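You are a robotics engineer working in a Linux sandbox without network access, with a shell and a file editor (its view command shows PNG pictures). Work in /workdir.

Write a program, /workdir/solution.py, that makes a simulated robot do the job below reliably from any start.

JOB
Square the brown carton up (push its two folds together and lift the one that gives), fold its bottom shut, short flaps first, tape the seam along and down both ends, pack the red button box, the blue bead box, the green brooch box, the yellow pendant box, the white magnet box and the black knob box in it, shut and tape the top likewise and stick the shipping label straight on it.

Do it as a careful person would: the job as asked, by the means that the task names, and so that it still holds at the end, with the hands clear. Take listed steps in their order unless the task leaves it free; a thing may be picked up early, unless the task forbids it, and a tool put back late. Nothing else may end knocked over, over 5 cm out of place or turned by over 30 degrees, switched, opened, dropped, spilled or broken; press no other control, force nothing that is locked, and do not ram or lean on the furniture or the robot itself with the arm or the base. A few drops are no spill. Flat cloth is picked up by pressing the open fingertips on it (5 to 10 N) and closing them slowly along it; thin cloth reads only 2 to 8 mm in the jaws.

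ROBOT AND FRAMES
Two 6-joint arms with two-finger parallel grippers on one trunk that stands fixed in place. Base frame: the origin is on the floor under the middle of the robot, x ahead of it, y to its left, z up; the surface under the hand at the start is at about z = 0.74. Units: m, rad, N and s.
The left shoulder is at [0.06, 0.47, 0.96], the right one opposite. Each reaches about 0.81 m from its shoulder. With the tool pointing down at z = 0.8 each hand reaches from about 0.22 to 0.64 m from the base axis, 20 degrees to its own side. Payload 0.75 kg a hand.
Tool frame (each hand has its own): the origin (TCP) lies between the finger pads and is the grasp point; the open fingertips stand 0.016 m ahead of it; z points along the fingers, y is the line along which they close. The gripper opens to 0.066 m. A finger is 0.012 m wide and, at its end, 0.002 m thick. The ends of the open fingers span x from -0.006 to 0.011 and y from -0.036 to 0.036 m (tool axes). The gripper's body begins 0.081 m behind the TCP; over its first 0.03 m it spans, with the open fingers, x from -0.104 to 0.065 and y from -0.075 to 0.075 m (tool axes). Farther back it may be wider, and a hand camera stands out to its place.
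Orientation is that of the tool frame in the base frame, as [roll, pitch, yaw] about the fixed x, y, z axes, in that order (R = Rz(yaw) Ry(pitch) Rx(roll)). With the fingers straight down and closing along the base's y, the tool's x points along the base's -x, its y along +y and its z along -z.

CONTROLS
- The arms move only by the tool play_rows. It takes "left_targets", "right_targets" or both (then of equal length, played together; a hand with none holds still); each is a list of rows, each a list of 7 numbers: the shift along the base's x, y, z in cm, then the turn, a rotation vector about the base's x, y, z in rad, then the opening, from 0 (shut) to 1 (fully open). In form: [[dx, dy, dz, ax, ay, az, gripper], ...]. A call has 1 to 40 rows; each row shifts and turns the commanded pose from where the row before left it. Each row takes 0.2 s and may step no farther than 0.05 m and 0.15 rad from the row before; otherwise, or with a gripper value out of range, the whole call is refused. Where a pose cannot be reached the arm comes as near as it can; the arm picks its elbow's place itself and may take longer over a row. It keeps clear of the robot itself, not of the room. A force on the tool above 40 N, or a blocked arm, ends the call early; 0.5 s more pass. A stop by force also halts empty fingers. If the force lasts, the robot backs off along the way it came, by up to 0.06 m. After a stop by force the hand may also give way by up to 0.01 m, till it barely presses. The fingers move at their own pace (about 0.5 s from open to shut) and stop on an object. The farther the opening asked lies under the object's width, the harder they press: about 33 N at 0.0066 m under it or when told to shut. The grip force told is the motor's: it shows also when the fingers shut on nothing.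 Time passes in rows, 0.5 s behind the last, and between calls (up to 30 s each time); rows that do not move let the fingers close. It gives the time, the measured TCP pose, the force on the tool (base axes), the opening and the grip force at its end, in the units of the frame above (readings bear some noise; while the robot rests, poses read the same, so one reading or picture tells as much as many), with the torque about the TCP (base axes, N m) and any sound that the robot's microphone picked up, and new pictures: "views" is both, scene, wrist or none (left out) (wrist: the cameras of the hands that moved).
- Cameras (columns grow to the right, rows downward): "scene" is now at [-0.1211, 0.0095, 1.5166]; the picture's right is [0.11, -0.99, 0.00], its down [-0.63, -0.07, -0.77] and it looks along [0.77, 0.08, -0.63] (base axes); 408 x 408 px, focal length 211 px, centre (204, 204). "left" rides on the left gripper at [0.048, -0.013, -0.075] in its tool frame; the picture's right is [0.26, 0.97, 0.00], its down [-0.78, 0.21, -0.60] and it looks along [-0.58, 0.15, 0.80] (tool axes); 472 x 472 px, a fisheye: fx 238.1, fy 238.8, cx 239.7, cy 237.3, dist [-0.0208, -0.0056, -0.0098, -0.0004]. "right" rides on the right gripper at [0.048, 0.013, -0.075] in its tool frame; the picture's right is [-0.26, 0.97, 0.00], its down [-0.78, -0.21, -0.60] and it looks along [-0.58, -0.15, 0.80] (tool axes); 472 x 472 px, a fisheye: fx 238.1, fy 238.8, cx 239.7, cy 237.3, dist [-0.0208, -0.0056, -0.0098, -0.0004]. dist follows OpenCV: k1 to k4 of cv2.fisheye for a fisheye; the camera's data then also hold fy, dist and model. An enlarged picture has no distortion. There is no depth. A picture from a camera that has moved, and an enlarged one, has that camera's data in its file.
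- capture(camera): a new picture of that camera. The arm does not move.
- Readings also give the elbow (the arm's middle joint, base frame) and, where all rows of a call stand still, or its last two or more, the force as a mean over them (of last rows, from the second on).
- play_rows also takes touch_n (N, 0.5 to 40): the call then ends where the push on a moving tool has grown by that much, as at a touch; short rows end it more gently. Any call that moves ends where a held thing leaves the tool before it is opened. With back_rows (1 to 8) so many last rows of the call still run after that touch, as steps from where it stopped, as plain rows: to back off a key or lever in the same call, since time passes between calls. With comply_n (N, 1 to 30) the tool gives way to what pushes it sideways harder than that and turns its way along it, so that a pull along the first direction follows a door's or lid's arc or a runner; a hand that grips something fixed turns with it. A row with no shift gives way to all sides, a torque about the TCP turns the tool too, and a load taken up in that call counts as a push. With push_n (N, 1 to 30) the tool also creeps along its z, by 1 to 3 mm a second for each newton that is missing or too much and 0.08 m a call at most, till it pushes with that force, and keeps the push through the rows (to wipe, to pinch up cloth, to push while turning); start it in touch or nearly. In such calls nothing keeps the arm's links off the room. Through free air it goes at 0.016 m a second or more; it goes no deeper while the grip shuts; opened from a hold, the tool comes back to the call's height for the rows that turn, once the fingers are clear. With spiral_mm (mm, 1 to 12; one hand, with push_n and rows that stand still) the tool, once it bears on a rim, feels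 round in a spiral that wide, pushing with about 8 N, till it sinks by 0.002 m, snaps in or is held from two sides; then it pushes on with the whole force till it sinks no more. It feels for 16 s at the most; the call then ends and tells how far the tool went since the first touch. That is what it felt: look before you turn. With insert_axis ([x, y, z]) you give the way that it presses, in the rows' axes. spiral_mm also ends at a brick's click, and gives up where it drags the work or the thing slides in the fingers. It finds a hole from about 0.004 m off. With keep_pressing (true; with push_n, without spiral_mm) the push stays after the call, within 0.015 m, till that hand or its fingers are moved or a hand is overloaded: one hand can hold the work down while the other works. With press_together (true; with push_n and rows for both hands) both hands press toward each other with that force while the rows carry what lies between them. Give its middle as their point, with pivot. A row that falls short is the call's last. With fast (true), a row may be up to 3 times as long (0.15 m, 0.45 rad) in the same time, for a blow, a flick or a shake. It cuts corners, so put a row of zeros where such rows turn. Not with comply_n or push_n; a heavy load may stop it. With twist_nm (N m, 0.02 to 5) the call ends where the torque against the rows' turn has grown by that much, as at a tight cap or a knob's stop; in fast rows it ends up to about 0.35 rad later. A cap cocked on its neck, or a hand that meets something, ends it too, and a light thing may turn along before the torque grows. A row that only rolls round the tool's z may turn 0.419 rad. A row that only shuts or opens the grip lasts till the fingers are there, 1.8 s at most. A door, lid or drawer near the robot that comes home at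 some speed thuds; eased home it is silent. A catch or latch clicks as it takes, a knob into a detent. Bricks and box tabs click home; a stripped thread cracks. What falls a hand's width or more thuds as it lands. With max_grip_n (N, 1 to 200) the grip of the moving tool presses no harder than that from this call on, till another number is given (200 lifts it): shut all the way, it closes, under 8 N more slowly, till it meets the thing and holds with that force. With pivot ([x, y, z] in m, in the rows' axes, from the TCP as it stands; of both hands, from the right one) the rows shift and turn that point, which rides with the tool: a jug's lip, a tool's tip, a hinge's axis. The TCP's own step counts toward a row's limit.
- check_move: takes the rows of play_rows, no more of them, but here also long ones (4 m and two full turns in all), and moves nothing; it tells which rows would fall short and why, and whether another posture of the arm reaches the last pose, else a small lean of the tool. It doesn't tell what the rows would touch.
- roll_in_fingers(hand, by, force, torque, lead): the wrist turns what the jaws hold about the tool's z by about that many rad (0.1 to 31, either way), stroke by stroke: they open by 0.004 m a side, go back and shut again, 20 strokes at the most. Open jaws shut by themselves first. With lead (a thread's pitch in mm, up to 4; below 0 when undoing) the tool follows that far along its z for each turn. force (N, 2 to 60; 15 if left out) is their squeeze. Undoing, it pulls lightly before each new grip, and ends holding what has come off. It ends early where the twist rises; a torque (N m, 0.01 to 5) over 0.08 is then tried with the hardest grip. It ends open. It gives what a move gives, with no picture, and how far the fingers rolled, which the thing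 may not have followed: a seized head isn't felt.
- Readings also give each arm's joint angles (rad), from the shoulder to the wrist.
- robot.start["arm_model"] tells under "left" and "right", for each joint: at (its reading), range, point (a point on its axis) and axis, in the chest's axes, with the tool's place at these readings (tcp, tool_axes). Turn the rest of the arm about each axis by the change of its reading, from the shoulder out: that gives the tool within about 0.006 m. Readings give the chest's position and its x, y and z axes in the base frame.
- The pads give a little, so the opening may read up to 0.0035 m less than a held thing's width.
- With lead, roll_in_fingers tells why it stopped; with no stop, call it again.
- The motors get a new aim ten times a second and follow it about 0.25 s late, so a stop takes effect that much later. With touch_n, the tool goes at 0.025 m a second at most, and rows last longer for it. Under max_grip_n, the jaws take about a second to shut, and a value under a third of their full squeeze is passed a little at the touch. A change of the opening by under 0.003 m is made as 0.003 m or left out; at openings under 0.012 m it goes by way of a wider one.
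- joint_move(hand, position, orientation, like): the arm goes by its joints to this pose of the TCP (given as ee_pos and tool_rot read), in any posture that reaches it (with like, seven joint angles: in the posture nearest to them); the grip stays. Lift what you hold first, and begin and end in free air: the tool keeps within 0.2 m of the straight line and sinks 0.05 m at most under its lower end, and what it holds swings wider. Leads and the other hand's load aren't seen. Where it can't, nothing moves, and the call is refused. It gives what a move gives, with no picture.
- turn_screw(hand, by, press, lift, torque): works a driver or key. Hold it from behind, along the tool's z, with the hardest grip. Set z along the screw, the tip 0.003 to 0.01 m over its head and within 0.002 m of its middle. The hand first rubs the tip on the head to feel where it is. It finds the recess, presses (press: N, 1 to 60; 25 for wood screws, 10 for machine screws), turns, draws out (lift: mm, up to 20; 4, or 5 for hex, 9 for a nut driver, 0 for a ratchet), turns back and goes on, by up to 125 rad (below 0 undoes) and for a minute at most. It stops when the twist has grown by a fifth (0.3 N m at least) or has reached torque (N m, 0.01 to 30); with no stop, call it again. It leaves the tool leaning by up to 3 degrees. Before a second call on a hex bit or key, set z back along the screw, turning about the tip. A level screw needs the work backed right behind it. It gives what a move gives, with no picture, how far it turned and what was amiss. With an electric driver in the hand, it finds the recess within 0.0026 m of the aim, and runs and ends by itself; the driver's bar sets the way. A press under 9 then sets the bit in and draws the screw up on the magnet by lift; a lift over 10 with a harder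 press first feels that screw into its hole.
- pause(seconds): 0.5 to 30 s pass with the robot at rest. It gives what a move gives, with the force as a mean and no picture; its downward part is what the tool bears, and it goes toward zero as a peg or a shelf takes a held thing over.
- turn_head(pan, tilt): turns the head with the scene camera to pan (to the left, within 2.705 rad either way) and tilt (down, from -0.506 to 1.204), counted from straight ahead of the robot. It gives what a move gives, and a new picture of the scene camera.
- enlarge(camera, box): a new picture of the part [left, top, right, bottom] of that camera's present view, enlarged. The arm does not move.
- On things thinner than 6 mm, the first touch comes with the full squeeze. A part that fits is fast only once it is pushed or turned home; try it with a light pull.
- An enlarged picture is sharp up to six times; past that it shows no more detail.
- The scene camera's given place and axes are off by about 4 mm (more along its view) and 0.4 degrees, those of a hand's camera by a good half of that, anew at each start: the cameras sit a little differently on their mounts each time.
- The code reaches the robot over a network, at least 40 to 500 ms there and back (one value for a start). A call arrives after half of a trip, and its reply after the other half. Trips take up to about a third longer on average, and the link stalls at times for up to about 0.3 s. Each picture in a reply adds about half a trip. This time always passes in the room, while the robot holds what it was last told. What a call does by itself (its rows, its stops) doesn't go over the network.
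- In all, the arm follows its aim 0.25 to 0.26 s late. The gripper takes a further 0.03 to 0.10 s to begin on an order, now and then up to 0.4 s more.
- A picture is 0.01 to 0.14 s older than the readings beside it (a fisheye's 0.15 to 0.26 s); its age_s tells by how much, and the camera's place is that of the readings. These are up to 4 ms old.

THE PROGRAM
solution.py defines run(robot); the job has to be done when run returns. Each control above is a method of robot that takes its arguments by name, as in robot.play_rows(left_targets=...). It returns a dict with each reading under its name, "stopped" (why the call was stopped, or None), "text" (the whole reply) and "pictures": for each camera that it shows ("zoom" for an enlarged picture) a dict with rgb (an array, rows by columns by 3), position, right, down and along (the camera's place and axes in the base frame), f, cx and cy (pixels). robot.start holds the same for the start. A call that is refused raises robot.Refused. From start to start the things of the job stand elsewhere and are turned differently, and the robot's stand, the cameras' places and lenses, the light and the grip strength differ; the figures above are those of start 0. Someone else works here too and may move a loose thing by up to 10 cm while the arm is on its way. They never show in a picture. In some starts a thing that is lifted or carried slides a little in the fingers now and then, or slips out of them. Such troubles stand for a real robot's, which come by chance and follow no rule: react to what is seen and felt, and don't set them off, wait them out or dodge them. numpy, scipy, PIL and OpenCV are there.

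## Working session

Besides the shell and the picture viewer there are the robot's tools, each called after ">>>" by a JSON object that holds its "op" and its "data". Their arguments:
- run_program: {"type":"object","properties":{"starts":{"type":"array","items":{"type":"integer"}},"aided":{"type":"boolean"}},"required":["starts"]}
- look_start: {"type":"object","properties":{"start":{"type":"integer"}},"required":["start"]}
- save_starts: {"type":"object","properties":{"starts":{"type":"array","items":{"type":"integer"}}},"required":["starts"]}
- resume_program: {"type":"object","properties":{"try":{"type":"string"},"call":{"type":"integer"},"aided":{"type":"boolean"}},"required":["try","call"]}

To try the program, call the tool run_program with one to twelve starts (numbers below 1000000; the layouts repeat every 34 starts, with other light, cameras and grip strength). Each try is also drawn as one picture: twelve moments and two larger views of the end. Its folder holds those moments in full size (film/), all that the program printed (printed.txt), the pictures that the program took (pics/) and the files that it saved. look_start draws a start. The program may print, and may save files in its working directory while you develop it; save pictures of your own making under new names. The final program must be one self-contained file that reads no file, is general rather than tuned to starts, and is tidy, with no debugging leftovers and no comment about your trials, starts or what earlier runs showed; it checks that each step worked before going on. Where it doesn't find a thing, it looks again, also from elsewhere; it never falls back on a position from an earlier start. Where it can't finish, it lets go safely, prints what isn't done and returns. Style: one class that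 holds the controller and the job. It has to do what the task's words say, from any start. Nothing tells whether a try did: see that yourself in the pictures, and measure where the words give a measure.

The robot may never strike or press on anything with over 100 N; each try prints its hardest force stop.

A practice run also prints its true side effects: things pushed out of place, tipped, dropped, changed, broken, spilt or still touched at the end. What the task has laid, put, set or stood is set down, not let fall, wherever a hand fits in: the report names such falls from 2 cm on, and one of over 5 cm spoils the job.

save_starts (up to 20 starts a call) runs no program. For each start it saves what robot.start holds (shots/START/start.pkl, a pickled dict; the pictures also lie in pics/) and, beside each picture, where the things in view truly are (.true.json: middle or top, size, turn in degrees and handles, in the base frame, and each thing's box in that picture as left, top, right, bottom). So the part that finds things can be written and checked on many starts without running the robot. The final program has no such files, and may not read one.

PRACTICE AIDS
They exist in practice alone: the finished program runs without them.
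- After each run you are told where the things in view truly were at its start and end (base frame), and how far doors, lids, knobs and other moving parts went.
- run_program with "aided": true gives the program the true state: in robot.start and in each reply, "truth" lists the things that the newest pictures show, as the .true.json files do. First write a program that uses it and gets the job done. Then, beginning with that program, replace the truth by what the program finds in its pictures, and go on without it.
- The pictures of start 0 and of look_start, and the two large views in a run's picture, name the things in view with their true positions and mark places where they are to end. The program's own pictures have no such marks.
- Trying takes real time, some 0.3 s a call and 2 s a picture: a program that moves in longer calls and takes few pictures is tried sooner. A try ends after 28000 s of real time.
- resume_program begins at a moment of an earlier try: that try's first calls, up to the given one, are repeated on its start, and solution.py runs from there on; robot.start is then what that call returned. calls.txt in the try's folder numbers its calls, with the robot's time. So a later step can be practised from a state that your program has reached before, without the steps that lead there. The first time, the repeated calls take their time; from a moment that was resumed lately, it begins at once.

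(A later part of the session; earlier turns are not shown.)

>>> {"op": "run_program", "data": {"starts": [217,222,214,221,223,225,227,229,230,231,232,233], "aided": true}}

```text
start 217: the program ran to its end; ended at 989 s after 472 calls; force stops 0; side effects: none; picture: runs/104_start217/film.png
truly, at the start (base frame, m): brown carton middle [0.387, 0.061, 0.742], turned -72.0 degrees; red button box middle [0.388, 0.477, 0.769], turned -176.0 degrees; brown carton inside top [0.347, 0.048, 0.818], turned -72.0 degrees; blue bead box middle [0.294, 0.475, 0.769], turned 177.0 degrees; green brooch box middle [0.389, 0.387, 0.769], turned -178.0 degrees; yellow pendant box middle [0.295, 0.385, 0.769], turned -176.0 degrees; white magnet box middle [0.391, 0.297, 0.769], turned 177.0 degrees; black knob box middle [0.297, 0.295, 0.769], turned -178.0 degrees; shipping label middle [0.396, -0.475, 0.827], turned -94.0 degrees; brown carton left bottom flap middle [0.299, 0.065, 0.748], turned to 0.0 degrees (shut 90.0, open 0.0); brown carton front bottom flap middle [0.305, 0.035, 0.742], turned to 0.0 degrees (shut 90.0, open 0.0); brown carton left wall middle [0.378, 0.09, 0.748], turned to 2.0 degrees (shut 90.0, open 0.0); brown carton back bottom flap middle [0.35, -0.108, 0.751], turned to 0.0 degrees (shut 90.0, open 0.0); brown carton back wall middle [0.432, -0.082, 0.751], turned to 178.0 degrees (shut 90.0, open 0.0); brown carton left top flap middle [0.457, 0.115, 0.748], turned to 0.0 degrees (shut 90.0, open 0.0); brown carton front top flap middle [0.469, 0.087, 0.742], turned to 0.0 degrees (shut 90.0, open 0.0)
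truly, at the end (base frame, m): brown carton middle [0.473, 0.038, 0.79], turned -39.0 degrees; black knob box middle [0.401, -0.052, 0.76], turned 141.0 degrees; shipping label middle [0.411, -0.04, 0.84], turned -128.0 degrees; red tape gun middle [0.417, -0.332, 0.781], turned -4.0 degrees; brown carton back top flap middle [0.403, -0.054, 0.838], turned to 90.3 degrees (shut 90.0, open 0.0); brown carton right top flap middle [0.479, -0.067, 0.834], turned to 90.0 degrees (shut 90.0, open 0.0); brown carton back wall middle [0.379, -0.084, 0.79], turned to 91.7 degrees (shut 90.0, open 0.0); order board middle [0.342, 0.386, 0.746], turned -179.0 degrees; brown carton right wall middle [0.509, -0.09, 0.79], turned to 88.3 degrees (shut 90.0, open 0.0); tape board middle [0.406, -0.404, 0.746], turned -94.0 degrees; label feeder middle [0.422, -0.477, 0.789], turned -94.0 degrees; brown carton left top flap middle [0.373, 0.021, 0.834], turned to 90.0 degrees (shut 90.0, open 0.0); brown carton front top flap middle [0.449, 0.008, 0.838], turned to 90.2 degrees (shut 90.0, open 0.0); brown carton left wall middle [0.343, 0.044, 0.79], turned to 88.3 degrees (shut 90.0, open 0.0); orange t-shirt middle [0.609, 0.521, 0.775], its own corners (two of the hem, then the upper outer ends) [[0.529, 0.526, 0.742], [0.606, 0.545, 0.741], [0.626, 0.421, 0.741], [0.549, 0.593, 0.743]], the middle of its top edge [0.702, 0.469, 0.742], 18% lying open
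truly, parts that move: brown carton left bottom flap turns from 90 (shut) to 0 (open) degrees: 0 at the start, 0 to 108.7 on the way, 89.7 at the end; brown carton front bottom flap turns from 90 (shut) to 0 (open) degrees: 0 at the start, 0 to 90.3 on the way, 90 at the end; brown carton left wall turns from 90 (shut) to 0 (open) degrees: 2 at the start, 2 to 135 on the way, 88.3 at the end; brown carton back bottom flap turns from 90 (shut) to 0 (open) degrees: 0 at the start, -1.6 to 90.3 on the way, 90 at the end; brown carton back wall turns from 90 (shut) to 0 (open) degrees: 178 at the start, 45 to 178 on the way, 91.7 at the end; brown carton left top flap turns from 90 (shut) to 0 (open) degrees: 0 at the start, 0 to 107.7 on the way, 90 at the end; brown carton front top flap turns from 90 (shut) to 0 (open) degrees: 0 at the start, -71.2 to 90.3 on the way, 90.2 at the end; brown carton back top flap turns from 90 (shut) to 0 (open) degrees: 0 at the start, -70.2 to 90.3 on the way, 90.3 at the end
t988 END upr [426 -23] phi141 th92 f[90 90 90 90] tilt[0 1 1] age0 real 1578

start 222: the program ran to its end; ended at 1072 s after 501 calls; force stops 0; side effects: none; picture: runs/104_start222/film.png
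truly, at the start (base frame, m): brown carton middle [0.39, -0.022, 0.742], turned -69.0 degrees; red button box middle [0.359, 0.305, 0.769], turned -88.0 degrees; brown carton inside top [0.351, -0.037, 0.818], turned -69.0 degrees; blue bead box middle [0.357, 0.211, 0.769], turned -95.0 degrees; green brooch box middle [0.449, 0.304, 0.769], turned -90.0 degrees; yellow pendant box middle [0.447, 0.21, 0.769], turned -88.0 degrees; white magnet box middle [0.538, 0.302, 0.769], turned -95.0 degrees; black knob box middle [0.537, 0.208, 0.769], turned -90.0 degrees; shipping label middle [0.449, -0.525, 0.827], turned -85.0 degrees; brown carton left bottom flap middle [0.302, -0.023, 0.748], turned to 0.0 degrees (shut 90.0, open 0.0); brown carton left wall middle [0.38, 0.006, 0.748], turned to 2.0 degrees (shut 90.0, open 0.0); brown carton front bottom flap middle [0.31, -0.053, 0.742], turned to 0.0 degrees (shut 90.0, open 0.0); brown carton back bottom flap middle [0.363, -0.193, 0.751], turned to 0.0 degrees (shut 90.0, open 0.0); brown carton back wall middle [0.443, -0.162, 0.751], turned to 178.0 degrees (shut 90.0, open 0.0); brown carton left top flap middle [0.457, 0.035, 0.748], turned to 0.0 degrees (shut 90.0, open 0.0); brown carton front top flap middle [0.471, 0.008, 0.742], turned to 0.0 degrees (shut 90.0, open 0.0)
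truly, at the end (base frame, m): brown carton middle [0.474, 0.042, 0.79], turned -40.0 degrees; black knob box middle [0.4, -0.048, 0.76], turned -129.0 degrees; shipping label middle [0.412, -0.037, 0.84], turned -130.0 degrees; brown carton back top flap middle [0.403, -0.049, 0.838], turned to 90.3 degrees (shut 90.0, open 0.0); order board middle [0.448, 0.257, 0.746], turned -91.0 degrees; brown carton right top flap middle [0.479, -0.063, 0.834], turned to 90.0 degrees (shut 90.0, open 0.0); red tape gun middle [0.45, -0.384, 0.781], turned -2.0 degrees; brown carton back wall middle [0.379, -0.079, 0.79], turned to 91.7 degrees (shut 90.0, open 0.0); brown carton right wall middle [0.509, -0.086, 0.79], turned to 88.3 degrees (shut 90.0, open 0.0); brown carton left top flap middle [0.374, 0.026, 0.834], turned to 90.0 degrees (shut 90.0, open 0.0); brown carton front top flap middle [0.449, 0.013, 0.838], turned to 90.2 degrees (shut 90.0, open 0.0); brown carton left wall middle [0.344, 0.05, 0.79], turned to 88.3 degrees (shut 90.0, open 0.0); tape board middle [0.447, -0.452, 0.746], turned -85.0 degrees; label feeder middle [0.475, -0.522, 0.789], turned -85.0 degrees; orange t-shirt middle [0.659, 0.471, 0.775], its own corners (two of the hem, then the upper outer ends) [[0.579, 0.476, 0.742], [0.656, 0.495, 0.741], [0.676, 0.371, 0.741], [0.599, 0.543, 0.743]], the middle of its top edge [0.752, 0.419, 0.742], 18% lying open; carton leaflet middle [0.732, -0.046, 0.873], turned -88.0 degrees
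truly, parts that move: brown carton left bottom flap turns from 90 (shut) to 0 (open) degrees: 0 at the start, 0 to 110 on the way, 89.7 at the end; brown carton left wall turns from 90 (shut) to 0 (open) degrees: 2 at the start, 2 to 135 on the way, 88.3 at the end; brown carton front bottom flap turns from 90 (shut) to 0 (open) degrees: 0 at the start, -0.9 to 90.3 on the way, 90 at the end; brown carton back bottom flap turns from 90 (shut) to 0 (open) degrees: 0 at the start, -1.6 to 90.3 on the way, 90 at the end; brown carton back wall turns from 90 (shut) to 0 (open) degrees: 178 at the start, 45 to 178 on the way, 91.7 at the end; brown carton left top flap turns from 90 (shut) to 0 (open) degrees: 0 at the start, 0 to 108.5 on the way, 90 at the end; brown carton front top flap turns from 90 (shut) to 0 (open) degrees: 0 at the start, -69.7 to 90.3 on the way, 90.2 at the end; brown carton back top flap turns from 90 (shut) to 0 (open) degrees: 0 at the start, -69.3 to 90.3 on the way, 90.3 at the end
t608 AGAIN yellow pendant box 1
t622 STOP pick_box:1793/move stopped in row 5 (left hand): the held thing left the tool; the commanded pose is now the  [ 0.32  0.29  1.87  0.46  0.86 -1.47]
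t622 RETRY stopped in row 5 (left hand): the held thing left the tool; the commanded pose is now the  ['pack_box:1880', 'fetch_box:1849']
t1071 END upr [426 -18] phi140 th92 f[90 90 90 90] tilt[0 1 1] age0 real 1664

start 214: the program ran to its end; ended at 1102 s after 508 calls; force stops 0; side effects: none; picture: runs/104_start214/film.png
truly, at the start (base frame, m): brown carton middle [0.434, 0.072, 0.742], turned -94.0 degrees; red button box middle [0.337, 0.368, 0.769], turned -85.0 degrees; brown carton inside top [0.392, 0.075, 0.818], turned -94.0 degrees; blue bead box middle [0.34, 0.274, 0.769], turned -92.0 degrees; green brooch box middle [0.427, 0.371, 0.769], turned -87.0 degrees; yellow pendant box middle [0.43, 0.277, 0.769], turned -85.0 degrees; white magnet box middle [0.517, 0.374, 0.769], turned -92.0 degrees; black knob box middle [0.52, 0.28, 0.769], turned -87.0 degrees; shipping label middle [0.449, -0.414, 0.827], turned -88.0 degrees; brown carton back bottom flap middle [0.338, -0.071, 0.751], turned to 0.0 degrees (shut 90.0, open 0.0); brown carton front bottom flap middle [0.348, 0.078, 0.742], turned to 0.0 degrees (shut 90.0, open 0.0); brown carton back wall middle [0.424, -0.077, 0.751], turned to 178.0 degrees (shut 90.0, open 0.0); brown carton left bottom flap middle [0.354, 0.108, 0.748], turned to 0.0 degrees (shut 90.0, open 0.0); brown carton left wall middle [0.436, 0.102, 0.748], turned to 2.0 degrees (shut 90.0, open 0.0); brown carton back top flap middle [0.51, -0.083, 0.751], turned to 0.0 degrees (shut 90.0, open 0.0); order board middle [0.429, 0.324, 0.746], turned -88.0 degrees
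truly, at the end (base frame, m): brown carton middle [0.471, 0.049, 0.79], turned -39.0 degrees; blue bead box middle [0.505, -0.031, 0.764], turned -38.0 degrees; black knob box middle [0.402, -0.039, 0.76], turned -129.0 degrees; shipping label middle [0.406, -0.032, 0.84], turned -128.0 degrees; red tape gun middle [0.466, -0.268, 0.781], turned 2.0 degrees; brown carton back top flap middle [0.4, -0.043, 0.838], turned to 90.3 degrees (shut 90.0, open 0.0); order board middle [0.429, 0.324, 0.746], turned -88.0 degrees; brown carton right top flap middle [0.476, -0.056, 0.834], turned to 90.0 degrees (shut 90.0, open 0.0); brown carton back wall middle [0.376, -0.073, 0.79], turned to 91.4 degrees (shut 90.0, open 0.0); tape board middle [0.452, -0.342, 0.746], turned -88.0 degrees; label feeder middle [0.475, -0.414, 0.789], turned -88.0 degrees; brown carton right wall middle [0.506, -0.079, 0.79], turned to 88.6 degrees (shut 90.0, open 0.0); brown carton left top flap middle [0.371, 0.032, 0.834], turned to 90.0 degrees (shut 90.0, open 0.0); brown carton front top flap middle [0.447, 0.019, 0.838], turned to 90.2 degrees (shut 90.0, open 0.0); brown carton left wall middle [0.34, 0.055, 0.79], turned to 88.6 degrees (shut 90.0, open 0.0)
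truly, parts that move: brown carton back bottom flap turns from 90 (shut) to 0 (open) degrees: 0 at the start, -1.6 to 90.3 on the way, 90 at the end; brown carton front bottom flap turns from 90 (shut) to 0 (open) degrees: 0 at the start, 0 to 90.3 on the way, 90 at the end; brown carton back wall turns from 90 (shut) to 0 (open) degrees: 178 at the start, 45 to 178 on the way, 91.4 at the end; brown carton left bottom flap turns from 90 (shut) to 0 (open) degrees: 0 at the start, 0 to 107.7 on the way, 89.7 at the end; brown carton left wall turns from 90 (shut) to 0 (open) degrees: 2 at the start, 2 to 135 on the way, 88.6 at the end; brown carton back top flap turns from 90 (shut) to 0 (open) degrees: 0 at the start, -71.1 to 90.3 on the way, 90.3 at the end; brown carton left top flap turns from 90 (shut) to 0 (open) degrees: 0 at the start, 0 to 107.6 on the way, 90 at the end; brown carton front top flap turns from 90 (shut) to 0 (open) degrees: 0 at the start, -70.1 to 90.3 on the way, 90.2 at the end
t798 STOP fetch_gun:1516/travel stopped in row 7 (right hand): the held thing left the tool; the commanded pose is now the [ 0.64  0.11  2.24 -0.86  0.4  -1.8 ]
t798 RETRY stopped in row 7 (right hand): the held thing left the tool; the commanded pose is now the ['lay_tape:1658', 'fetch_gun:1516']
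t1100 END upr [423 -12] phi141 th91 f[90 90 90 90] tilt[1 1 1] age0 real 1728

start 221: the program ran to its end; ended at 1007 s after 488 calls; force stops 0; side effects: none; picture: runs/104_start221/film.png
truly, at the start (base frame, m): brown carton middle [0.385, 0.132, 0.742], turned -87.0 degrees; red button box middle [0.359, 0.423, 0.769], turned -87.0 degrees; brown carton inside top [0.343, 0.13, 0.818], turned -87.0 degrees; blue bead box middle [0.359, 0.329, 0.769], turned -94.0 degrees; green brooch box middle [0.449, 0.423, 0.769], turned -89.0 degrees; yellow pendant box middle [0.449, 0.329, 0.769], turned -87.0 degrees; white magnet box middle [0.539, 0.423, 0.769], turned -94.0 degrees; black knob box middle [0.539, 0.329, 0.769], turned -89.0 degrees; shipping label middle [0.427, -0.361, 0.827], turned -91.0 degrees; brown carton back bottom flap middle [0.305, -0.022, 0.751], turned to 0.0 degrees (shut 90.0, open 0.0); brown carton front bottom flap middle [0.299, 0.128, 0.742], turned to 0.0 degrees (shut 90.0, open 0.0); brown carton left bottom flap middle [0.301, 0.158, 0.748], turned to 0.0 degrees (shut 90.0, open 0.0); brown carton back wall middle [0.392, -0.018, 0.751], turned to 178.0 degrees (shut 90.0, open 0.0); brown carton left wall middle [0.383, 0.162, 0.748], turned to 2.0 degrees (shut 90.0, open 0.0); brown carton back top flap middle [0.478, -0.014, 0.751], turned to 0.0 degrees (shut 90.0, open 0.0); brown carton front top flap middle [0.471, 0.136, 0.742], turned to 0.0 degrees (shut 90.0, open 0.0)
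truly, at the end (base frame, m): brown carton middle [0.466, 0.044, 0.79], turned -40.0 degrees; black knob box middle [0.394, -0.043, 0.76], turned -130.0 degrees; shipping label middle [0.402, -0.036, 0.84], turned -130.0 degrees; red tape gun middle [0.441, -0.216, 0.781], turned -1.0 degrees; label feeder middle [0.453, -0.362, 0.789], turned -91.0 degrees; brown carton back top flap middle [0.397, -0.048, 0.838], turned to 90.3 degrees (shut 90.0, open 0.0); tape board middle [0.433, -0.29, 0.746], turned -91.0 degrees; brown carton right top flap middle [0.471, -0.062, 0.834], turned to 90.0 degrees (shut 90.0, open 0.0); brown carton back wall middle [0.372, -0.077, 0.79], turned to 92.4 degrees (shut 90.0, open 0.0); order board middle [0.449, 0.376, 0.746], turned -90.0 degrees; brown carton right wall middle [0.501, -0.086, 0.79], turned to 87.6 degrees (shut 90.0, open 0.0); brown carton left top flap middle [0.368, 0.029, 0.834], turned to 90.0 degrees (shut 90.0, open 0.0); brown carton front top flap middle [0.442, 0.015, 0.838], turned to 90.2 degrees (shut 90.0, open 0.0); brown carton left wall middle [0.337, 0.052, 0.79], turned to 87.6 degrees (shut 90.0, open 0.0)
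truly, parts that move: brown carton back bottom flap turns from 90 (shut) to 0 (open) degrees: 0 at the start, -1.6 to 90.3 on the way, 90 at the end; brown carton front bottom flap turns from 90 (shut) to 0 (open) degrees: 0 at the start, -1.5 to 90.3 on the way, 90 at the end; brown carton left bottom flap turns from 90 (shut) to 0 (open) degrees: 0 at the start, 0 to 108.6 on the way, 89.7 at the end; brown carton back wall turns from 90 (shut) to 0 (open) degrees: 178 at the start, 45 to 178 on the way, 92.4 at the end; brown carton left wall turns from 90 (shut) to 0 (open) degrees: 2 at the start, 2 to 135 on the way, 87.6 at the end; brown carton back top flap turns from 90 (shut) to 0 (open) degrees: 0 at the start, -74.8 to 90.3 on the way, 90.3 at the end; brown carton front top flap turns from 90 (shut) to 0 (open) degrees: 0 at the start, -69.3 to 90.3 on the way, 90.2 at the end; brown carton left top flap turns from 90 (shut) to 0 (open) degrees: 0 at the start, 0 to 105.7 on the way, 90 at the end
t1005 END upr [419 -16] phi140 th92 f[90 90 90 90] tilt[1 1 1] age0 real 1590

start 223: the program ran to its end; ended at 976 s after 483 calls; force stops 0; side effects: none; picture: runs/104_start223/film.png
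truly, at the start (base frame, m): brown carton middle [0.439, 0.149, 0.742], turned -77.0 degrees; red button box middle [0.351, 0.43, 0.769], turned -81.0 degrees; brown carton inside top [0.398, 0.14, 0.818], turned -77.0 degrees; blue bead box middle [0.361, 0.337, 0.769], turned -88.0 degrees; green brooch box middle [0.44, 0.441, 0.769], turned -83.0 degrees; yellow pendant box middle [0.451, 0.347, 0.769], turned -81.0 degrees; white magnet box middle [0.53, 0.451, 0.769], turned -88.0 degrees; black knob box middle [0.54, 0.357, 0.769], turned -83.0 degrees; shipping label middle [0.428, -0.343, 0.827], turned -91.0 degrees; brown carton back bottom flap middle [0.388, -0.016, 0.751], turned to 0.0 degrees (shut 90.0, open 0.0); brown carton front bottom flap middle [0.355, 0.13, 0.742], turned to 0.0 degrees (shut 90.0, open 0.0); brown carton left bottom flap middle [0.352, 0.16, 0.748], turned to 0.0 degrees (shut 90.0, open 0.0); brown carton back wall middle [0.472, 0.003, 0.751], turned to 178.0 degrees (shut 90.0, open 0.0); brown carton left wall middle [0.432, 0.179, 0.748], turned to 2.0 degrees (shut 90.0, open 0.0); order board middle [0.446, 0.394, 0.746], turned -84.0 degrees; red tape gun middle [0.435, -0.195, 0.781], turned -1.0 degrees
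truly, at the end (base frame, m): brown carton middle [0.461, 0.06, 0.79], turned -40.0 degrees; black knob box middle [0.388, -0.03, 0.76], turned -130.0 degrees; shipping label middle [0.395, -0.015, 0.84], turned -129.0 degrees; label feeder middle [0.453, -0.343, 0.789], turned -91.0 degrees; red tape gun middle [0.435, -0.195, 0.781], turned -1.0 degrees; tape board middle [0.434, -0.271, 0.746], turned -91.0 degrees; brown carton back top flap middle [0.39, -0.032, 0.838], turned to 90.3 degrees (shut 90.0, open 0.0); brown carton right top flap middle [0.466, -0.046, 0.834], turned to 90.0 degrees (shut 90.0, open 0.0); brown carton back wall middle [0.366, -0.062, 0.79], turned to 91.8 degrees (shut 90.0, open 0.0); order board middle [0.446, 0.394, 0.746], turned -84.0 degrees; brown carton left top flap middle [0.361, 0.044, 0.834], turned to 90.0 degrees (shut 90.0, open 0.0); brown carton right wall middle [0.496, -0.069, 0.79], turned to 88.2 degrees (shut 90.0, open 0.0); brown carton front top flap middle [0.436, 0.03, 0.838], turned to 90.2 degrees (shut 90.0, open 0.0); brown carton left wall middle [0.331, 0.067, 0.79], turned to 88.2 degrees (shut 90.0, open 0.0)
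truly, parts that move: brown carton back bottom flap turns from 90 (shut) to 0 (open) degrees: 0 at the start, -1.6 to 90.3 on the way, 90 at the end; brown carton front bottom flap turns from 90 (shut) to 0 (open) degrees: 0 at the start, -0.1 to 90.3 on the way, 90 at the end; brown carton left bottom flap turns from 90 (shut) to 0 (open) degrees: 0 at the start, 0 to 109.5 on the way, 89.7 at the end; brown carton back wall turns from 90 (shut) to 0 (open) degrees: 178 at the start, 45 to 178 on the way, 91.8 at the end; brown carton left wall turns from 90 (shut) to 0 (open) degrees: 2 at the start, 2 to 135 on the way, 88.2 at the end; brown carton left top flap turns from 90 (shut) to 0 (open) degrees: 0 at the start, 0 to 107.6 on the way, 90 at the end; brown carton front top flap turns from 90 (shut) to 0 (open) degrees: 0 at the start, -69.5 to 90.3 on the way, 90.2 at the end; brown carton right wall turns from 90 (shut) to 0 (open) degrees: 2 at the start, 2 to 92.4 on the way, 88.2 at the end
t542 RETRY the yellow pendant box is not in the hand ['pack_box:1880', 'fetch_box:1849']
t976 END upr [413  -1] phi140 th92 f[90 90 90 90] tilt[0 1 1] age0 real 1547

start 225: the program ran to its end; ended at 1227 s after 594 calls; force stops 2, the hardest at 46 N; side effects: none; picture: runs/104_start225/film.png
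truly, at the start (base frame, m): brown carton middle [0.452, 0.046, 0.742], turned -94.0 degrees; red button box middle [0.329, 0.332, 0.769], turned -86.0 degrees; brown carton inside top [0.41, 0.049, 0.818], turned -94.0 degrees; blue bead box middle [0.331, 0.238, 0.769], turned -93.0 degrees; green brooch box middle [0.419, 0.334, 0.769], turned -88.0 degrees; yellow pendant box middle [0.421, 0.24, 0.769], turned -86.0 degrees; white magnet box middle [0.509, 0.336, 0.769], turned -93.0 degrees; black knob box middle [0.511, 0.242, 0.769], turned -88.0 degrees; shipping label middle [0.422, -0.436, 0.827], turned -90.0 degrees; brown carton front bottom flap middle [0.366, 0.052, 0.742], turned to 0.0 degrees (shut 90.0, open 0.0); brown carton left bottom flap middle [0.372, 0.081, 0.748], turned to 0.0 degrees (shut 90.0, open 0.0); brown carton back bottom flap middle [0.356, -0.098, 0.751], turned to 0.0 degrees (shut 90.0, open 0.0); brown carton left wall middle [0.454, 0.076, 0.748], turned to 2.0 degrees (shut 90.0, open 0.0); brown carton back wall middle [0.442, -0.104, 0.751], turned to 178.0 degrees (shut 90.0, open 0.0); order board middle [0.42, 0.287, 0.746], turned -89.0 degrees; brown carton left top flap middle [0.536, 0.07, 0.748], turned to 0.0 degrees (shut 90.0, open 0.0)
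truly, at the end (base frame, m): brown carton middle [0.467, 0.047, 0.79], turned -40.0 degrees; black knob box middle [0.395, -0.043, 0.76], turned -129.0 degrees; shipping label middle [0.403, -0.031, 0.84], turned -129.0 degrees; red tape gun middle [0.437, -0.288, 0.781], turned 0.0 degrees; order board middle [0.42, 0.296, 0.746], turned -91.0 degrees; brown carton back top flap middle [0.397, -0.044, 0.838], turned to 90.3 degrees (shut 90.0, open 0.0); brown carton right top flap middle [0.472, -0.058, 0.834], turned to 89.9 degrees (shut 90.0, open 0.0); brown carton back wall middle [0.372, -0.074, 0.79], turned to 91.7 degrees (shut 90.0, open 0.0); tape board middle [0.427, -0.364, 0.746], turned -90.0 degrees; label feeder middle [0.448, -0.436, 0.789], turned -90.0 degrees; brown carton right wall middle [0.502, -0.082, 0.79], turned to 88.3 degrees (shut 90.0, open 0.0); brown carton left top flap middle [0.367, 0.031, 0.834], turned to 89.9 degrees (shut 90.0, open 0.0); brown carton front top flap middle [0.443, 0.018, 0.838], turned to 90.2 degrees (shut 90.0, open 0.0); brown carton left wall middle [0.337, 0.055, 0.79], turned to 88.3 degrees (shut 90.0, open 0.0); orange t-shirt middle [0.659, 0.521, 0.775], its own corners (two of the hem, then the upper outer ends) [[0.579, 0.526, 0.742], [0.656, 0.545, 0.741], [0.676, 0.421, 0.741], [0.599, 0.593, 0.743]], the middle of its top edge [0.752, 0.469, 0.742], 18% lying open
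truly, parts that move: brown carton front bottom flap turns from 90 (shut) to 0 (open) degrees: 0 at the start, -9.4 to 90.3 on the way, 90 at the end; brown carton left bottom flap turns from 90 (shut) to 0 (open) degrees: 0 at the start, 0 to 109.8 on the way, 89.7 at the end; brown carton back bottom flap turns from 90 (shut) to 0 (open) degrees: 0 at the start, -3.5 to 90.3 on the way, 90 at the end; brown carton left wall turns from 90 (shut) to 0 (open) degrees: 2 at the start, 2 to 135 on the way, 88.3 at the end; brown carton back wall turns from 90 (shut) to 0 (open) degrees: 178 at the start, 45 to 178 on the way, 91.7 at the end; brown carton left top flap turns from 90 (shut) to 0 (open) degrees: 0 at the start, 0 to 105.2 on the way, 89.9 at the end; brown carton back top flap turns from 90 (shut) to 0 (open) degrees: 0 at the start, -73.9 to 90.3 on the way, 90.3 at the end; brown carton front top flap turns from 90 (shut) to 0 (open) degrees: 0 at the start, -70.1 to 90.3 on the way, 90.2 at the end
t229 STOP overbend:1244/push_both stopped in row 7 (right hand): the force on the tool passed its limit at 46 N (the reading [ 0.68  0.52  1.97  0.34  0.54 -1.15] [ 0.61  0.27  2.04  0.63  0.64 -1.57]
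t238 STOP overbend:1247/push_both stopped in row 9 (left hand): the force on the tool passed its limit at 40 N (the readings [ 0.52  0.57  1.84  0.62  0.63 -1.52] [ 0.5   0.37  1.88  0.7   0.73 -1.68]
t238 RETRY stopped in row 9 (left hand): the force on the tool passed its limit at 40 N (the readings ['square_up:1278', 'crack_open:1237']
t433 RETRY the left flap does not fold ['shut_end:1470', 'fold_flaps:1369']
t1227 END upr [420 -13] phi140 th92 f[90 90 90 90] tilt[1 1 1] age0 real 1975

start 227: the program ran to its end; ended at 970 s after 481 calls; force stops 0; side effects: none; picture: runs/104_start227/film.png
truly, at the start (base frame, m): brown carton middle [0.401, 0.131, 0.742], turned -103.0 degrees; red button box middle [0.363, 0.422, 0.769], turned -84.0 degrees; brown carton inside top [0.36, 0.141, 0.818], turned -103.0 degrees; blue bead box middle [0.368, 0.328, 0.769], turned -91.0 degrees; green brooch box middle [0.453, 0.427, 0.769], turned -86.0 degrees; yellow pendant box middle [0.458, 0.333, 0.769], turned -84.0 degrees; white magnet box middle [0.543, 0.432, 0.769], turned -91.0 degrees; black knob box middle [0.548, 0.338, 0.769], turned -86.0 degrees; shipping label middle [0.469, -0.362, 0.827], turned -90.0 degrees; brown carton back bottom flap middle [0.283, 0.005, 0.751], turned to 0.0 degrees (shut 90.0, open 0.0); brown carton back wall middle [0.367, -0.015, 0.751], turned to 178.0 degrees (shut 90.0, open 0.0); brown carton front bottom flap middle [0.317, 0.151, 0.742], turned to 0.0 degrees (shut 90.0, open 0.0); brown carton left bottom flap middle [0.328, 0.179, 0.748], turned to 0.0 degrees (shut 90.0, open 0.0); brown carton left wall middle [0.408, 0.16, 0.748], turned to 2.0 degrees (shut 90.0, open 0.0);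 brown carton back top flap middle [0.451, -0.035, 0.751], turned to 0.0 degrees (shut 90.0, open 0.0); brown carton front top flap middle [0.485, 0.111, 0.742], turned to 0.0 degrees (shut 90.0, open 0.0)
truly, at the end (base frame, m): brown carton middle [0.46, 0.048, 0.79], turned -39.0 degrees; black knob box middle [0.388, -0.047, 0.76], turned -128.0 degrees; shipping label middle [0.397, -0.03, 0.84], turned -130.0 degrees; red tape gun middle [0.478, -0.214, 0.781], turned 0.0 degrees; brown carton back top flap middle [0.39, -0.044, 0.838], turned to 90.3 degrees (shut 90.0, open 0.0); brown carton right top flap middle [0.465, -0.057, 0.834], turned to 90.0 degrees (shut 90.0, open 0.0); label feeder middle [0.495, -0.362, 0.789], turned -90.0 degrees; brown carton back wall middle [0.366, -0.074, 0.79], turned to 91.5 degrees (shut 90.0, open 0.0); tape board middle [0.474, -0.29, 0.746], turned -90.0 degrees; order board middle [0.456, 0.38, 0.746], turned -87.0 degrees; brown carton right wall middle [0.496, -0.08, 0.79], turned to 88.5 degrees (shut 90.0, open 0.0); brown carton left top flap middle [0.36, 0.031, 0.834], turned to 90.0 degrees (shut 90.0, open 0.0); brown carton front top flap middle [0.436, 0.018, 0.838], turned to 90.2 degrees (shut 90.0, open 0.0); brown carton left wall middle [0.33, 0.054, 0.79], turned to 88.5 degrees (shut 90.0, open 0.0); carton leaflet middle [0.74, 0.181, 0.873], turned -97.0 degrees
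truly, parts that move: brown carton back bottom flap turns from 90 (shut) to 0 (open) degrees: 0 at the start, -1.7 to 90.3 on the way, 90 at the end; brown carton back wall turns from 90 (shut) to 0 (open) degrees: 178 at the start, 45 to 178 on the way, 91.5 at the end; brown carton front bottom flap turns from 90 (shut) to 0 (open) degrees: 0 at the start, -1.2 to 90.3 on the way, 90 at the end; brown carton left bottom flap turns from 90 (shut) to 0 (open) degrees: 0 at the start, 0 to 105.6 on the way, 89.7 at the end; brown carton left wall turns from 90 (shut) to 0 (open) degrees: 2 at the start, 2 to 135 on the way, 88.5 at the end; brown carton back top flap turns from 90 (shut) to 0 (open) degrees: 0 at the start, -71.2 to 90.3 on the way, 90.3 at the end; brown carton front top flap turns from 90 (shut) to 0 (open) degrees: 0 at the start, -71.6 to 90.3 on the way, 90.2 at the end; brown carton left top flap turns from 90 (shut) to 0 (open) degrees: 0 at the start, 0 to 106.4 on the way, 90 at the end
t969 END upr [413 -13] phi141 th92 f[90 90 90 90] tilt[1 1 1] age0 real 1539

start 229: the program ran to its end; ended at 1139 s after 483 calls; force stops 0; side effects: none; picture: runs/104_start229/film.png
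truly, at the start (base frame, m): brown carton middle [0.461, 0.074, 0.742], turned -86.0 degrees; red button box middle [0.339, 0.409, 0.769], turned -100.0 degrees; brown carton inside top [0.419, 0.071, 0.818], turned -86.0 degrees; blue bead box middle [0.319, 0.317, 0.769], turned -107.0 degrees; green brooch box middle [0.427, 0.389, 0.769], turned -102.0 degrees; yellow pendant box middle [0.406, 0.297, 0.769], turned -100.0 degrees; white magnet box middle [0.515, 0.369, 0.769], turned -107.0 degrees; black knob box middle [0.494, 0.277, 0.769], turned -102.0 degrees; shipping label middle [0.443, -0.465, 0.827], turned -88.0 degrees; brown carton front bottom flap middle [0.375, 0.068, 0.742], turned to 0.0 degrees (shut 90.0, open 0.0); brown carton left bottom flap middle [0.376, 0.098, 0.748], turned to 0.0 degrees (shut 90.0, open 0.0); brown carton back bottom flap middle [0.386, -0.082, 0.751], turned to 0.0 degrees (shut 90.0, open 0.0); order board middle [0.417, 0.343, 0.746], turned -103.0 degrees; brown carton left wall middle [0.459, 0.104, 0.748], turned to 2.0 degrees (shut 90.0, open 0.0); brown carton back wall middle [0.472, -0.075, 0.751], turned to 178.0 degrees (shut 90.0, open 0.0); brown carton left top flap middle [0.541, 0.11, 0.748], turned to 0.0 degrees (shut 90.0, open 0.0)
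truly, at the end (base frame, m): brown carton middle [0.464, 0.054, 0.79], turned -39.0 degrees; black knob box middle [0.392, -0.038, 0.76], turned -129.0 degrees; shipping label middle [0.402, -0.028, 0.84], turned -130.0 degrees; red tape gun middle [0.453, -0.316, 0.781], turned 1.0 degrees; brown carton back top flap middle [0.395, -0.039, 0.838], turned to 90.3 degrees (shut 90.0, open 0.0); order board middle [0.417, 0.343, 0.746], turned -103.0 degrees; brown carton right top flap middle [0.47, -0.051, 0.834], turned to 90.0 degrees (shut 90.0, open 0.0); brown carton back wall middle [0.371, -0.068, 0.79], turned to 91.8 degrees (shut 90.0, open 0.0); brown carton right wall middle [0.5, -0.075, 0.79], turned to 88.2 degrees (shut 90.0, open 0.0); brown carton left top flap middle [0.365, 0.037, 0.834], turned to 90.0 degrees (shut 90.0, open 0.0); tape board middle [0.444, -0.393, 0.746], turned -88.0 degrees; label feeder middle [0.468, -0.464, 0.789], turned -87.0 degrees; brown carton left wall middle [0.334, 0.06, 0.79], turned to 88.2 degrees (shut 90.0, open 0.0); brown carton front top flap middle [0.44, 0.024, 0.838], turned to 90.3 degrees (shut 90.0, open 0.0); orange t-shirt middle [0.659, 0.521, 0.775], its own corners (two of the hem, then the upper outer ends) [[0.579, 0.526, 0.742], [0.656, 0.545, 0.741], [0.676, 0.421, 0.741], [0.599, 0.593, 0.743]], the middle of its top edge [0.752, 0.469, 0.742], 18% lying open
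truly, parts that move: brown carton front bottom flap turns from 90 (shut) to 0 (open) degrees: 0 at the start, -0.5 to 90.3 on the way, 90 at the end; brown carton left bottom flap turns from 90 (shut) to 0 (open) degrees: 0 at the start, 0 to 108.1 on the way, 89.7 at the end; brown carton back bottom flap turns from 90 (shut) to 0 (open) degrees: 0 at the start, -1.6 to 90.3 on the way, 90 at the end; brown carton left wall turns from 90 (shut) to 0 (open) degrees: 2 at the start, 2 to 135 on the way, 88.2 at the end; brown carton back wall turns from 90 (shut) to 0 (open) degrees: 178 at the start, 45 to 178 on the way, 91.8 at the end; brown carton left top flap turns from 90 (shut) to 0 (open) degrees: 0 at the start, 0 to 110.4 on the way, 90 at the end; brown carton front top flap turns from 90 (shut) to 0 (open) degrees: 0 at the start, -68.8 to 90.3 on the way, 90.3 at the end; brown carton back top flap turns from 90 (shut) to 0 (open) degrees: 0 at the start, -68 to 90.3 on the way, 90.3 at the end
t558 AGAIN red button box 1
t1137 END upr [417  -7] phi141 th92 f[90 90 90 90] tilt[1 1 1] age0 real 1729

start 230: the program ran to its end; ended at 1065 s after 525 calls; force stops 0; side effects: none; picture: runs/104_start230/film.png
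truly, at the start (base frame, m): brown carton middle [0.397, 0.049, 0.742], turned -89.0 degrees; red button box middle [0.417, 0.406, 0.769], turned 178.0 degrees; brown carton inside top [0.355, 0.048, 0.818], turned -89.0 degrees; blue bead box middle [0.324, 0.414, 0.769], turned 171.0 degrees; green brooch box middle [0.41, 0.316, 0.769], turned 176.0 degrees; yellow pendant box middle [0.316, 0.324, 0.769], turned 178.0 degrees; white magnet box middle [0.402, 0.226, 0.769], turned 171.0 degrees; black knob box middle [0.309, 0.234, 0.769], turned 176.0 degrees; shipping label middle [0.438, -0.474, 0.827], turned -93.0 degrees; brown carton front bottom flap middle [0.31, 0.047, 0.742], turned to 0.0 degrees (shut 90.0, open 0.0); brown carton left bottom flap middle [0.314, 0.077, 0.748], turned to 0.0 degrees (shut 90.0, open 0.0); brown carton left wall middle [0.396, 0.079, 0.748], turned to 2.0 degrees (shut 90.0, open 0.0); brown carton back wall middle [0.4, -0.101, 0.751], turned to 178.0 degrees (shut 90.0, open 0.0); brown carton back bottom flap middle [0.314, -0.103, 0.751], turned to 0.0 degrees (shut 90.0, open 0.0); brown carton left top flap middle [0.478, 0.081, 0.748], turned to 0.0 degrees (shut 90.0, open 0.0); brown carton front top flap middle [0.483, 0.051, 0.742], turned to 0.0 degrees (shut 90.0, open 0.0)
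truly, at the end (base frame, m): brown carton middle [0.463, 0.053, 0.79], turned -38.0 degrees; black knob box middle [0.398, -0.03, 0.76], turned 141.0 degrees; shipping label middle [0.4, -0.023, 0.84], turned -127.0 degrees; red tape gun middle [0.454, -0.326, 0.781], turned -2.0 degrees; order board middle [0.363, 0.32, 0.746], turned 175.0 degrees; brown carton back top flap middle [0.394, -0.04, 0.838], turned to 90.3 degrees (shut 90.0, open 0.0); brown carton right top flap middle [0.47, -0.052, 0.834], turned to 90.0 degrees (shut 90.0, open 0.0); brown carton back wall middle [0.371, -0.07, 0.79], turned to 91.4 degrees (shut 90.0, open 0.0); brown carton right wall middle [0.501, -0.075, 0.79], turned to 88.6 degrees (shut 90.0, open 0.0); brown carton left top flap middle [0.363, 0.034, 0.834], turned to 90.0 degrees (shut 90.0, open 0.0); tape board middle [0.448, -0.407, 0.746], turned -93.0 degrees; brown carton front top flap middle [0.439, 0.023, 0.838], turned to 90.2 degrees (shut 90.0, open 0.0); brown carton left wall middle [0.333, 0.057, 0.79], turned to 88.6 degrees (shut 90.0, open 0.0); label feeder middle [0.468, -0.506, 0.789], turned -101.0 degrees; carton leaflet middle [0.694, 0.11, 0.873], turned -85.0 degrees; orange t-shirt middle [0.659, 0.521, 0.775], its own corners (two of the hem, then the upper outer ends) [[0.579, 0.526, 0.742], [0.656, 0.545, 0.741], [0.676, 0.421, 0.741], [0.599, 0.593, 0.743]], the middle of its top edge [0.752, 0.469, 0.742], 18% lying open
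truly, parts that move: brown carton front bottom flap turns from 90 (shut) to 0 (open) degrees: 0 at the start, -0.6 to 90.3 on the way, 90 at the end; brown carton left bottom flap turns from 90 (shut) to 0 (open) degrees: 0 at the start, 0 to 109.5 on the way, 89.7 at the end; brown carton left wall turns from 90 (shut) to 0 (open) degrees: 2 at the start, 2 to 135 on the way, 88.6 at the end; brown carton back wall turns from 90 (shut) to 0 (open) degrees: 178 at the start, 45 to 178 on the way, 91.4 at the end; brown carton back bottom flap turns from 90 (shut) to 0 (open) degrees: 0 at the start, -1.7 to 90.3 on the way, 90 at the end; brown carton left top flap turns from 90 (shut) to 0 (open) degrees: 0 at the start, 0 to 106.7 on the way, 90 at the end; brown carton front top flap turns from 90 (shut) to 0 (open) degrees: 0 at the start, -72 to 90.3 on the way, 90.2 at the end; brown carton back top flap turns from 90 (shut) to 0 (open) degrees: 0 at the start, -72.6 to 90.3 on the way, 90.3 at the end
t285 STOP fetch_gun:1516/travel stopped in row 12 (right hand): the held thing left the tool; the commanded pose is now th [ 0.27 -0.07  2.1   0.17  0.62 -2.34]
t285 RETRY stopped in row 12 (right hand): the held thing left the tool; the commanded pose is now th ['lay_tape:1658', 'fetch_gun:1516']
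t633 AGAIN green brooch box 1
t989 AGAIN shipping label 1
t1064 END upr [417  -9] phi142 th91 f[90 90 90 90] tilt[1 1 1] age0 real 1679

start 231: the program ran to its end; ended at 1401 s after 664 calls; force stops 0; side effects: none; picture: runs/104_start231/film.png
truly, at the start (base frame, m): red button box middle [0.358, 0.467, 0.769], turned -83.0 degrees; brown carton inside top [0.377, 0.174, 0.818], turned -82.0 degrees; blue bead box middle [0.365, 0.373, 0.769], turned -90.0 degrees; green brooch box middle [0.448, 0.473, 0.769], turned -85.0 degrees; yellow pendant box middle [0.455, 0.379, 0.769], turned -83.0 degrees; white magnet box middle [0.538, 0.479, 0.769], turned -90.0 degrees; black knob box middle [0.544, 0.386, 0.769], turned -85.0 degrees; shipping label middle [0.433, -0.317, 0.827], turned -88.0 degrees; brown carton back bottom flap middle [0.353, 0.019, 0.751], turned to 0.0 degrees (shut 90.0, open 0.0); brown carton back wall middle [0.439, 0.031, 0.751], turned to 178.0 degrees (shut 90.0, open 0.0); brown carton front bottom flap middle [0.334, 0.168, 0.742], turned to 0.0 degrees (shut 90.0, open 0.0); brown carton left bottom flap middle [0.333, 0.198, 0.748], turned to 0.0 degrees (shut 90.0, open 0.0); red tape gun middle [0.431, -0.169, 0.781], turned 2.0 degrees; brown carton left wall middle [0.415, 0.209, 0.748], turned to 2.0 degrees (shut 90.0, open 0.0); brown carton back top flap middle [0.524, 0.042, 0.751], turned to 0.0 degrees (shut 90.0, open 0.0); brown carton front top flap middle [0.505, 0.19, 0.742], turned to 0.0 degrees (shut 90.0, open 0.0)
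truly, at the end (base frame, m): brown carton middle [0.463, 0.085, 0.79], turned -39.0 degrees; black knob box middle [0.385, -0.009, 0.762], turned -129.0 degrees; shipping label middle [0.399, 0.005, 0.84], turned -131.0 degrees; label feeder middle [0.459, -0.316, 0.789], turned -88.0 degrees; red tape gun middle [0.452, -0.167, 0.781], turned 0.0 degrees; tape board middle [0.435, -0.245, 0.746], turned -88.0 degrees; brown carton left top flap middle [0.363, 0.068, 0.834], turned to 90.0 degrees (shut 90.0, open 0.0); brown carton front top flap middle [0.439, 0.056, 0.838], turned to 90.2 degrees (shut 90.0, open 0.0); brown carton left wall middle [0.333, 0.091, 0.79], turned to 88.2 degrees (shut 90.0, open 0.0); brown carton back top flap middle [0.394, -0.007, 0.838], turned to 90.3 degrees (shut 90.0, open 0.0); brown carton right top flap middle [0.469, -0.02, 0.834], turned to 90.0 degrees (shut 90.0, open 0.0); brown carton back wall middle [0.369, -0.037, 0.79], turned to 91.8 degrees (shut 90.0, open 0.0); order board middle [0.452, 0.434, 0.746], turned -89.0 degrees; brown carton right wall middle [0.499, -0.043, 0.79], turned to 88.2 degrees (shut 90.0, open 0.0); carton leaflet middle [0.762, 0.198, 0.873], turned -98.0 degrees
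truly, parts that move: brown carton back bottom flap turns from 90 (shut) to 0 (open) degrees: 0 at the start, -1.7 to 90.3 on the way, 90 at the end; brown carton back wall turns from 90 (shut) to 0 (open) degrees: 178 at the start, 45 to 178 on the way, 91.8 at the end; brown carton front bottom flap turns from 90 (shut) to 0 (open) degrees: 0 at the start, 0 to 90.3 on the way, 90 at the end; brown carton left bottom flap turns from 90 (shut) to 0 (open) degrees: 0 at the start, 0 to 112 on the way, 89.7 at the end; brown carton left wall turns from 90 (shut) to 0 (open) degrees: 2 at the start, 2 to 135 on the way, 88.2 at the end; brown carton back top flap turns from 90 (shut) to 0 (open) degrees: 0 at the start, -76.9 to 90.3 on the way, 90.3 at the end; brown carton front top flap turns from 90 (shut) to 0 (open) degrees: 0 at the start, -70.3 to 90.3 on the way, 90.2 at the end; brown carton left top flap turns from 90 (shut) to 0 (open) degrees: 0 at the start, 0 to 109.8 on the way, 90 at the end
t627 RETRY the tape does not cover the seam and both ends ['lay_tape:1700']
t1400 END upr [416  24] phi141 th92 f[90 90 90 90] tilt[1 1 1] age0 real 2249

start 232: the program ran to its end; ended at 1087 s after 472 calls; force stops 0; side effects: none; picture: runs/104_start232/film.png
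truly, at the start (base frame, m): brown carton middle [0.439, 0.154, 0.742], turned -80.0 degrees; red button box middle [0.372, 0.448, 0.769], turned -87.0 degrees; brown carton inside top [0.397, 0.147, 0.818], turned -80.0 degrees; blue bead box middle [0.372, 0.354, 0.769], turned -94.0 degrees; green brooch box middle [0.462, 0.448, 0.769], turned -89.0 degrees; yellow pendant box middle [0.462, 0.354, 0.769], turned -87.0 degrees; white magnet box middle [0.552, 0.447, 0.769], turned -94.0 degrees; black knob box middle [0.552, 0.353, 0.769], turned -89.0 degrees; shipping label middle [0.436, -0.341, 0.827], turned -89.0 degrees; brown carton back bottom flap middle [0.381, -0.009, 0.751], turned to 0.0 degrees (shut 90.0, open 0.0); brown carton front bottom flap middle [0.354, 0.139, 0.742], turned to 0.0 degrees (shut 90.0, open 0.0); brown carton left bottom flap middle [0.352, 0.169, 0.748], turned to 0.0 degrees (shut 90.0, open 0.0); brown carton back wall middle [0.466, 0.007, 0.751], turned to 178.0 degrees (shut 90.0, open 0.0); brown carton left wall middle [0.433, 0.184, 0.748], turned to 2.0 degrees (shut 90.0, open 0.0); brown carton back top flap middle [0.551, 0.022, 0.751], turned to 0.0 degrees (shut 90.0, open 0.0); order board middle [0.462, 0.401, 0.746], turned -90.0 degrees
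truly, at the end (base frame, m): brown carton middle [0.471, 0.06, 0.79], turned -40.0 degrees; black knob box middle [0.396, -0.03, 0.76], turned -130.0 degrees; shipping label middle [0.408, -0.015, 0.84], turned -128.0 degrees; red tape gun middle [0.442, -0.194, 0.781], turned 1.0 degrees; label feeder middle [0.462, -0.341, 0.789], turned -89.0 degrees; tape board middle [0.44, -0.269, 0.746], turned -89.0 degrees; brown carton back top flap middle [0.399, -0.031, 0.838], turned to 90.3 degrees (shut 90.0, open 0.0); brown carton right top flap middle [0.474, -0.045, 0.834], turned to 90.0 degrees (shut 90.0, open 0.0); brown carton back wall middle [0.374, -0.06, 0.79], turned to 91.8 degrees (shut 90.0, open 0.0); order board middle [0.462, 0.401, 0.746], turned -90.0 degrees; brown carton left top flap middle [0.371, 0.046, 0.834], turned to 90.0 degrees (shut 90.0, open 0.0); brown carton right wall middle [0.504, -0.069, 0.79], turned to 88.2 degrees (shut 90.0, open 0.0); brown carton left wall middle [0.341, 0.069, 0.79], turned to 88.2 degrees (shut 90.0, open 0.0); brown carton front top flap middle [0.446, 0.031, 0.838], turned to 90.2 degrees (shut 90.0, open 0.0)
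truly, parts that move: brown carton back bottom flap turns from 90 (shut) to 0 (open) degrees: 0 at the start, -1.6 to 90.3 on the way, 90 at the end; brown carton front bottom flap turns from 90 (shut) to 0 (open) degrees: 0 at the start, 0 to 90.3 on the way, 90 at the end; brown carton left bottom flap turns from 90 (shut) to 0 (open) degrees: 0 at the start, 0 to 109.1 on the way, 89.7 at the end; brown carton back wall turns from 90 (shut) to 0 (open) degrees: 178 at the start, 45 to 178 on the way, 91.8 at the end; brown carton left wall turns from 90 (shut) to 0 (open) degrees: 2 at the start, 2 to 135 on the way, 88.2 at the end; brown carton back top flap turns from 90 (shut) to 0 (open) degrees: 0 at the start, -74.7 to 90.3 on the way, 90.3 at the end; brown carton left top flap turns from 90 (shut) to 0 (open) degrees: 0 at the start, 0 to 109.3 on the way, 90 at the end; brown carton front top flap turns from 90 (shut) to 0 (open) degrees: 0 at the start, -69.6 to 90.3 on the way, 90.2 at the end
t1085 END upr [422   0] phi139 th92 f[90 90 90 90] tilt[1 1 1] age0 real 1684

start 233: the program ran to its end; ended at 1088 s after 478 calls; force stops 0; side effects: none; picture: runs/104_start233/film.png
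truly, at the start (base frame, m): brown carton middle [0.425, 0.08, 0.742], turned -88.0 degrees; red button box middle [0.414, 0.387, 0.769], turned -92.0 degrees; brown carton inside top [0.383, 0.078, 0.818], turned -88.0 degrees; blue bead box middle [0.406, 0.293, 0.769], turned -99.0 degrees; green brooch box middle [0.504, 0.379, 0.769], turned -94.0 degrees; yellow pendant box middle [0.495, 0.286, 0.769], turned -92.0 degrees; white magnet box middle [0.593, 0.372, 0.769], turned -99.0 degrees; black knob box middle [0.585, 0.278, 0.769], turned -94.0 degrees; shipping label middle [0.511, -0.425, 0.827], turned -95.0 degrees; brown carton front bottom flap middle [0.338, 0.077, 0.742], turned to 0.0 degrees (shut 90.0, open 0.0); brown carton back bottom flap middle [0.344, -0.073, 0.751], turned to 0.0 degrees (shut 90.0, open 0.0); brown carton left bottom flap middle [0.341, 0.107, 0.748], turned to 0.0 degrees (shut 90.0, open 0.0); brown carton back wall middle [0.43, -0.07, 0.751], turned to 178.0 degrees (shut 90.0, open 0.0); brown carton left wall middle [0.424, 0.11, 0.748], turned to 2.0 degrees (shut 90.0, open 0.0); brown carton front top flap middle [0.511, 0.083, 0.742], turned to 0.0 degrees (shut 90.0, open 0.0); brown carton left top flap middle [0.506, 0.113, 0.748], turned to 0.0 degrees (shut 90.0, open 0.0)
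truly, at the end (base frame, m): brown carton middle [0.465, 0.054, 0.79], turned -39.0 degrees; white magnet box middle [0.45, -0.079, 0.764], turned -129.0 degrees; black knob box middle [0.393, -0.037, 0.76], turned -129.0 degrees; shipping label middle [0.404, -0.026, 0.84], turned -126.0 degrees; brown carton back top flap middle [0.394, -0.038, 0.838], turned to 90.3 degrees (shut 90.0, open 0.0); brown carton right top flap middle [0.47, -0.051, 0.834], turned to 89.9 degrees (shut 90.0, open 0.0); brown carton back wall middle [0.37, -0.067, 0.79], turned to 91.3 degrees (shut 90.0, open 0.0); red tape gun middle [0.531, -0.281, 0.781], turned -5.0 degrees; order board middle [0.499, 0.333, 0.746], turned -95.0 degrees; brown carton right wall middle [0.5, -0.074, 0.79], turned to 88.7 degrees (shut 90.0, open 0.0); brown carton left top flap middle [0.365, 0.037, 0.834], turned to 89.9 degrees (shut 90.0, open 0.0); tape board middle [0.522, -0.354, 0.746], turned -95.0 degrees; brown carton front top flap middle [0.441, 0.024, 0.838], turned to 90.2 degrees (shut 90.0, open 0.0); brown carton left wall middle [0.334, 0.06, 0.79], turned to 88.7 degrees (shut 90.0, open 0.0); label feeder middle [0.537, -0.428, 0.789], turned -95.0 degrees
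truly, parts that move: brown carton front bottom flap turns from 90 (shut) to 0 (open) degrees: 0 at the start, 0 to 90.3 on the way, 90 at the end; brown carton back bottom flap turns from 90 (shut) to 0 (open) degrees: 0 at the start, -1.9 to 90.3 on the way, 90 at the end; brown carton left bottom flap turns from 90 (shut) to 0 (open) degrees: 0 at the start, 0 to 108.1 on the way, 89.7 at the end; brown carton back wall turns from 90 (shut) to 0 (open) degrees: 178 at the start, 45 to 178 on the way, 91.3 at the end; brown carton left wall turns from 90 (shut) to 0 (open) degrees: 2 at the start, 2 to 135 on the way, 88.7 at the end; brown carton front top flap turns from 90 (shut) to 0 (open) degrees: 0 at the start, -70.1 to 90.3 on the way, 90.2 at the end; brown carton left top flap turns from 90 (shut) to 0 (open) degrees: 0 at the start, 0 to 108.7 on the way, 89.9 at the end; brown carton back top flap turns from 90 (shut) to 0 (open) degrees: 0 at the start, -71.4 to 90.3 on the way, 90.3 at the end
t1087 END upr [417  -7] phi141 th91 f[90 90 90 90] tilt[1 1 1] age0 real 1666
```

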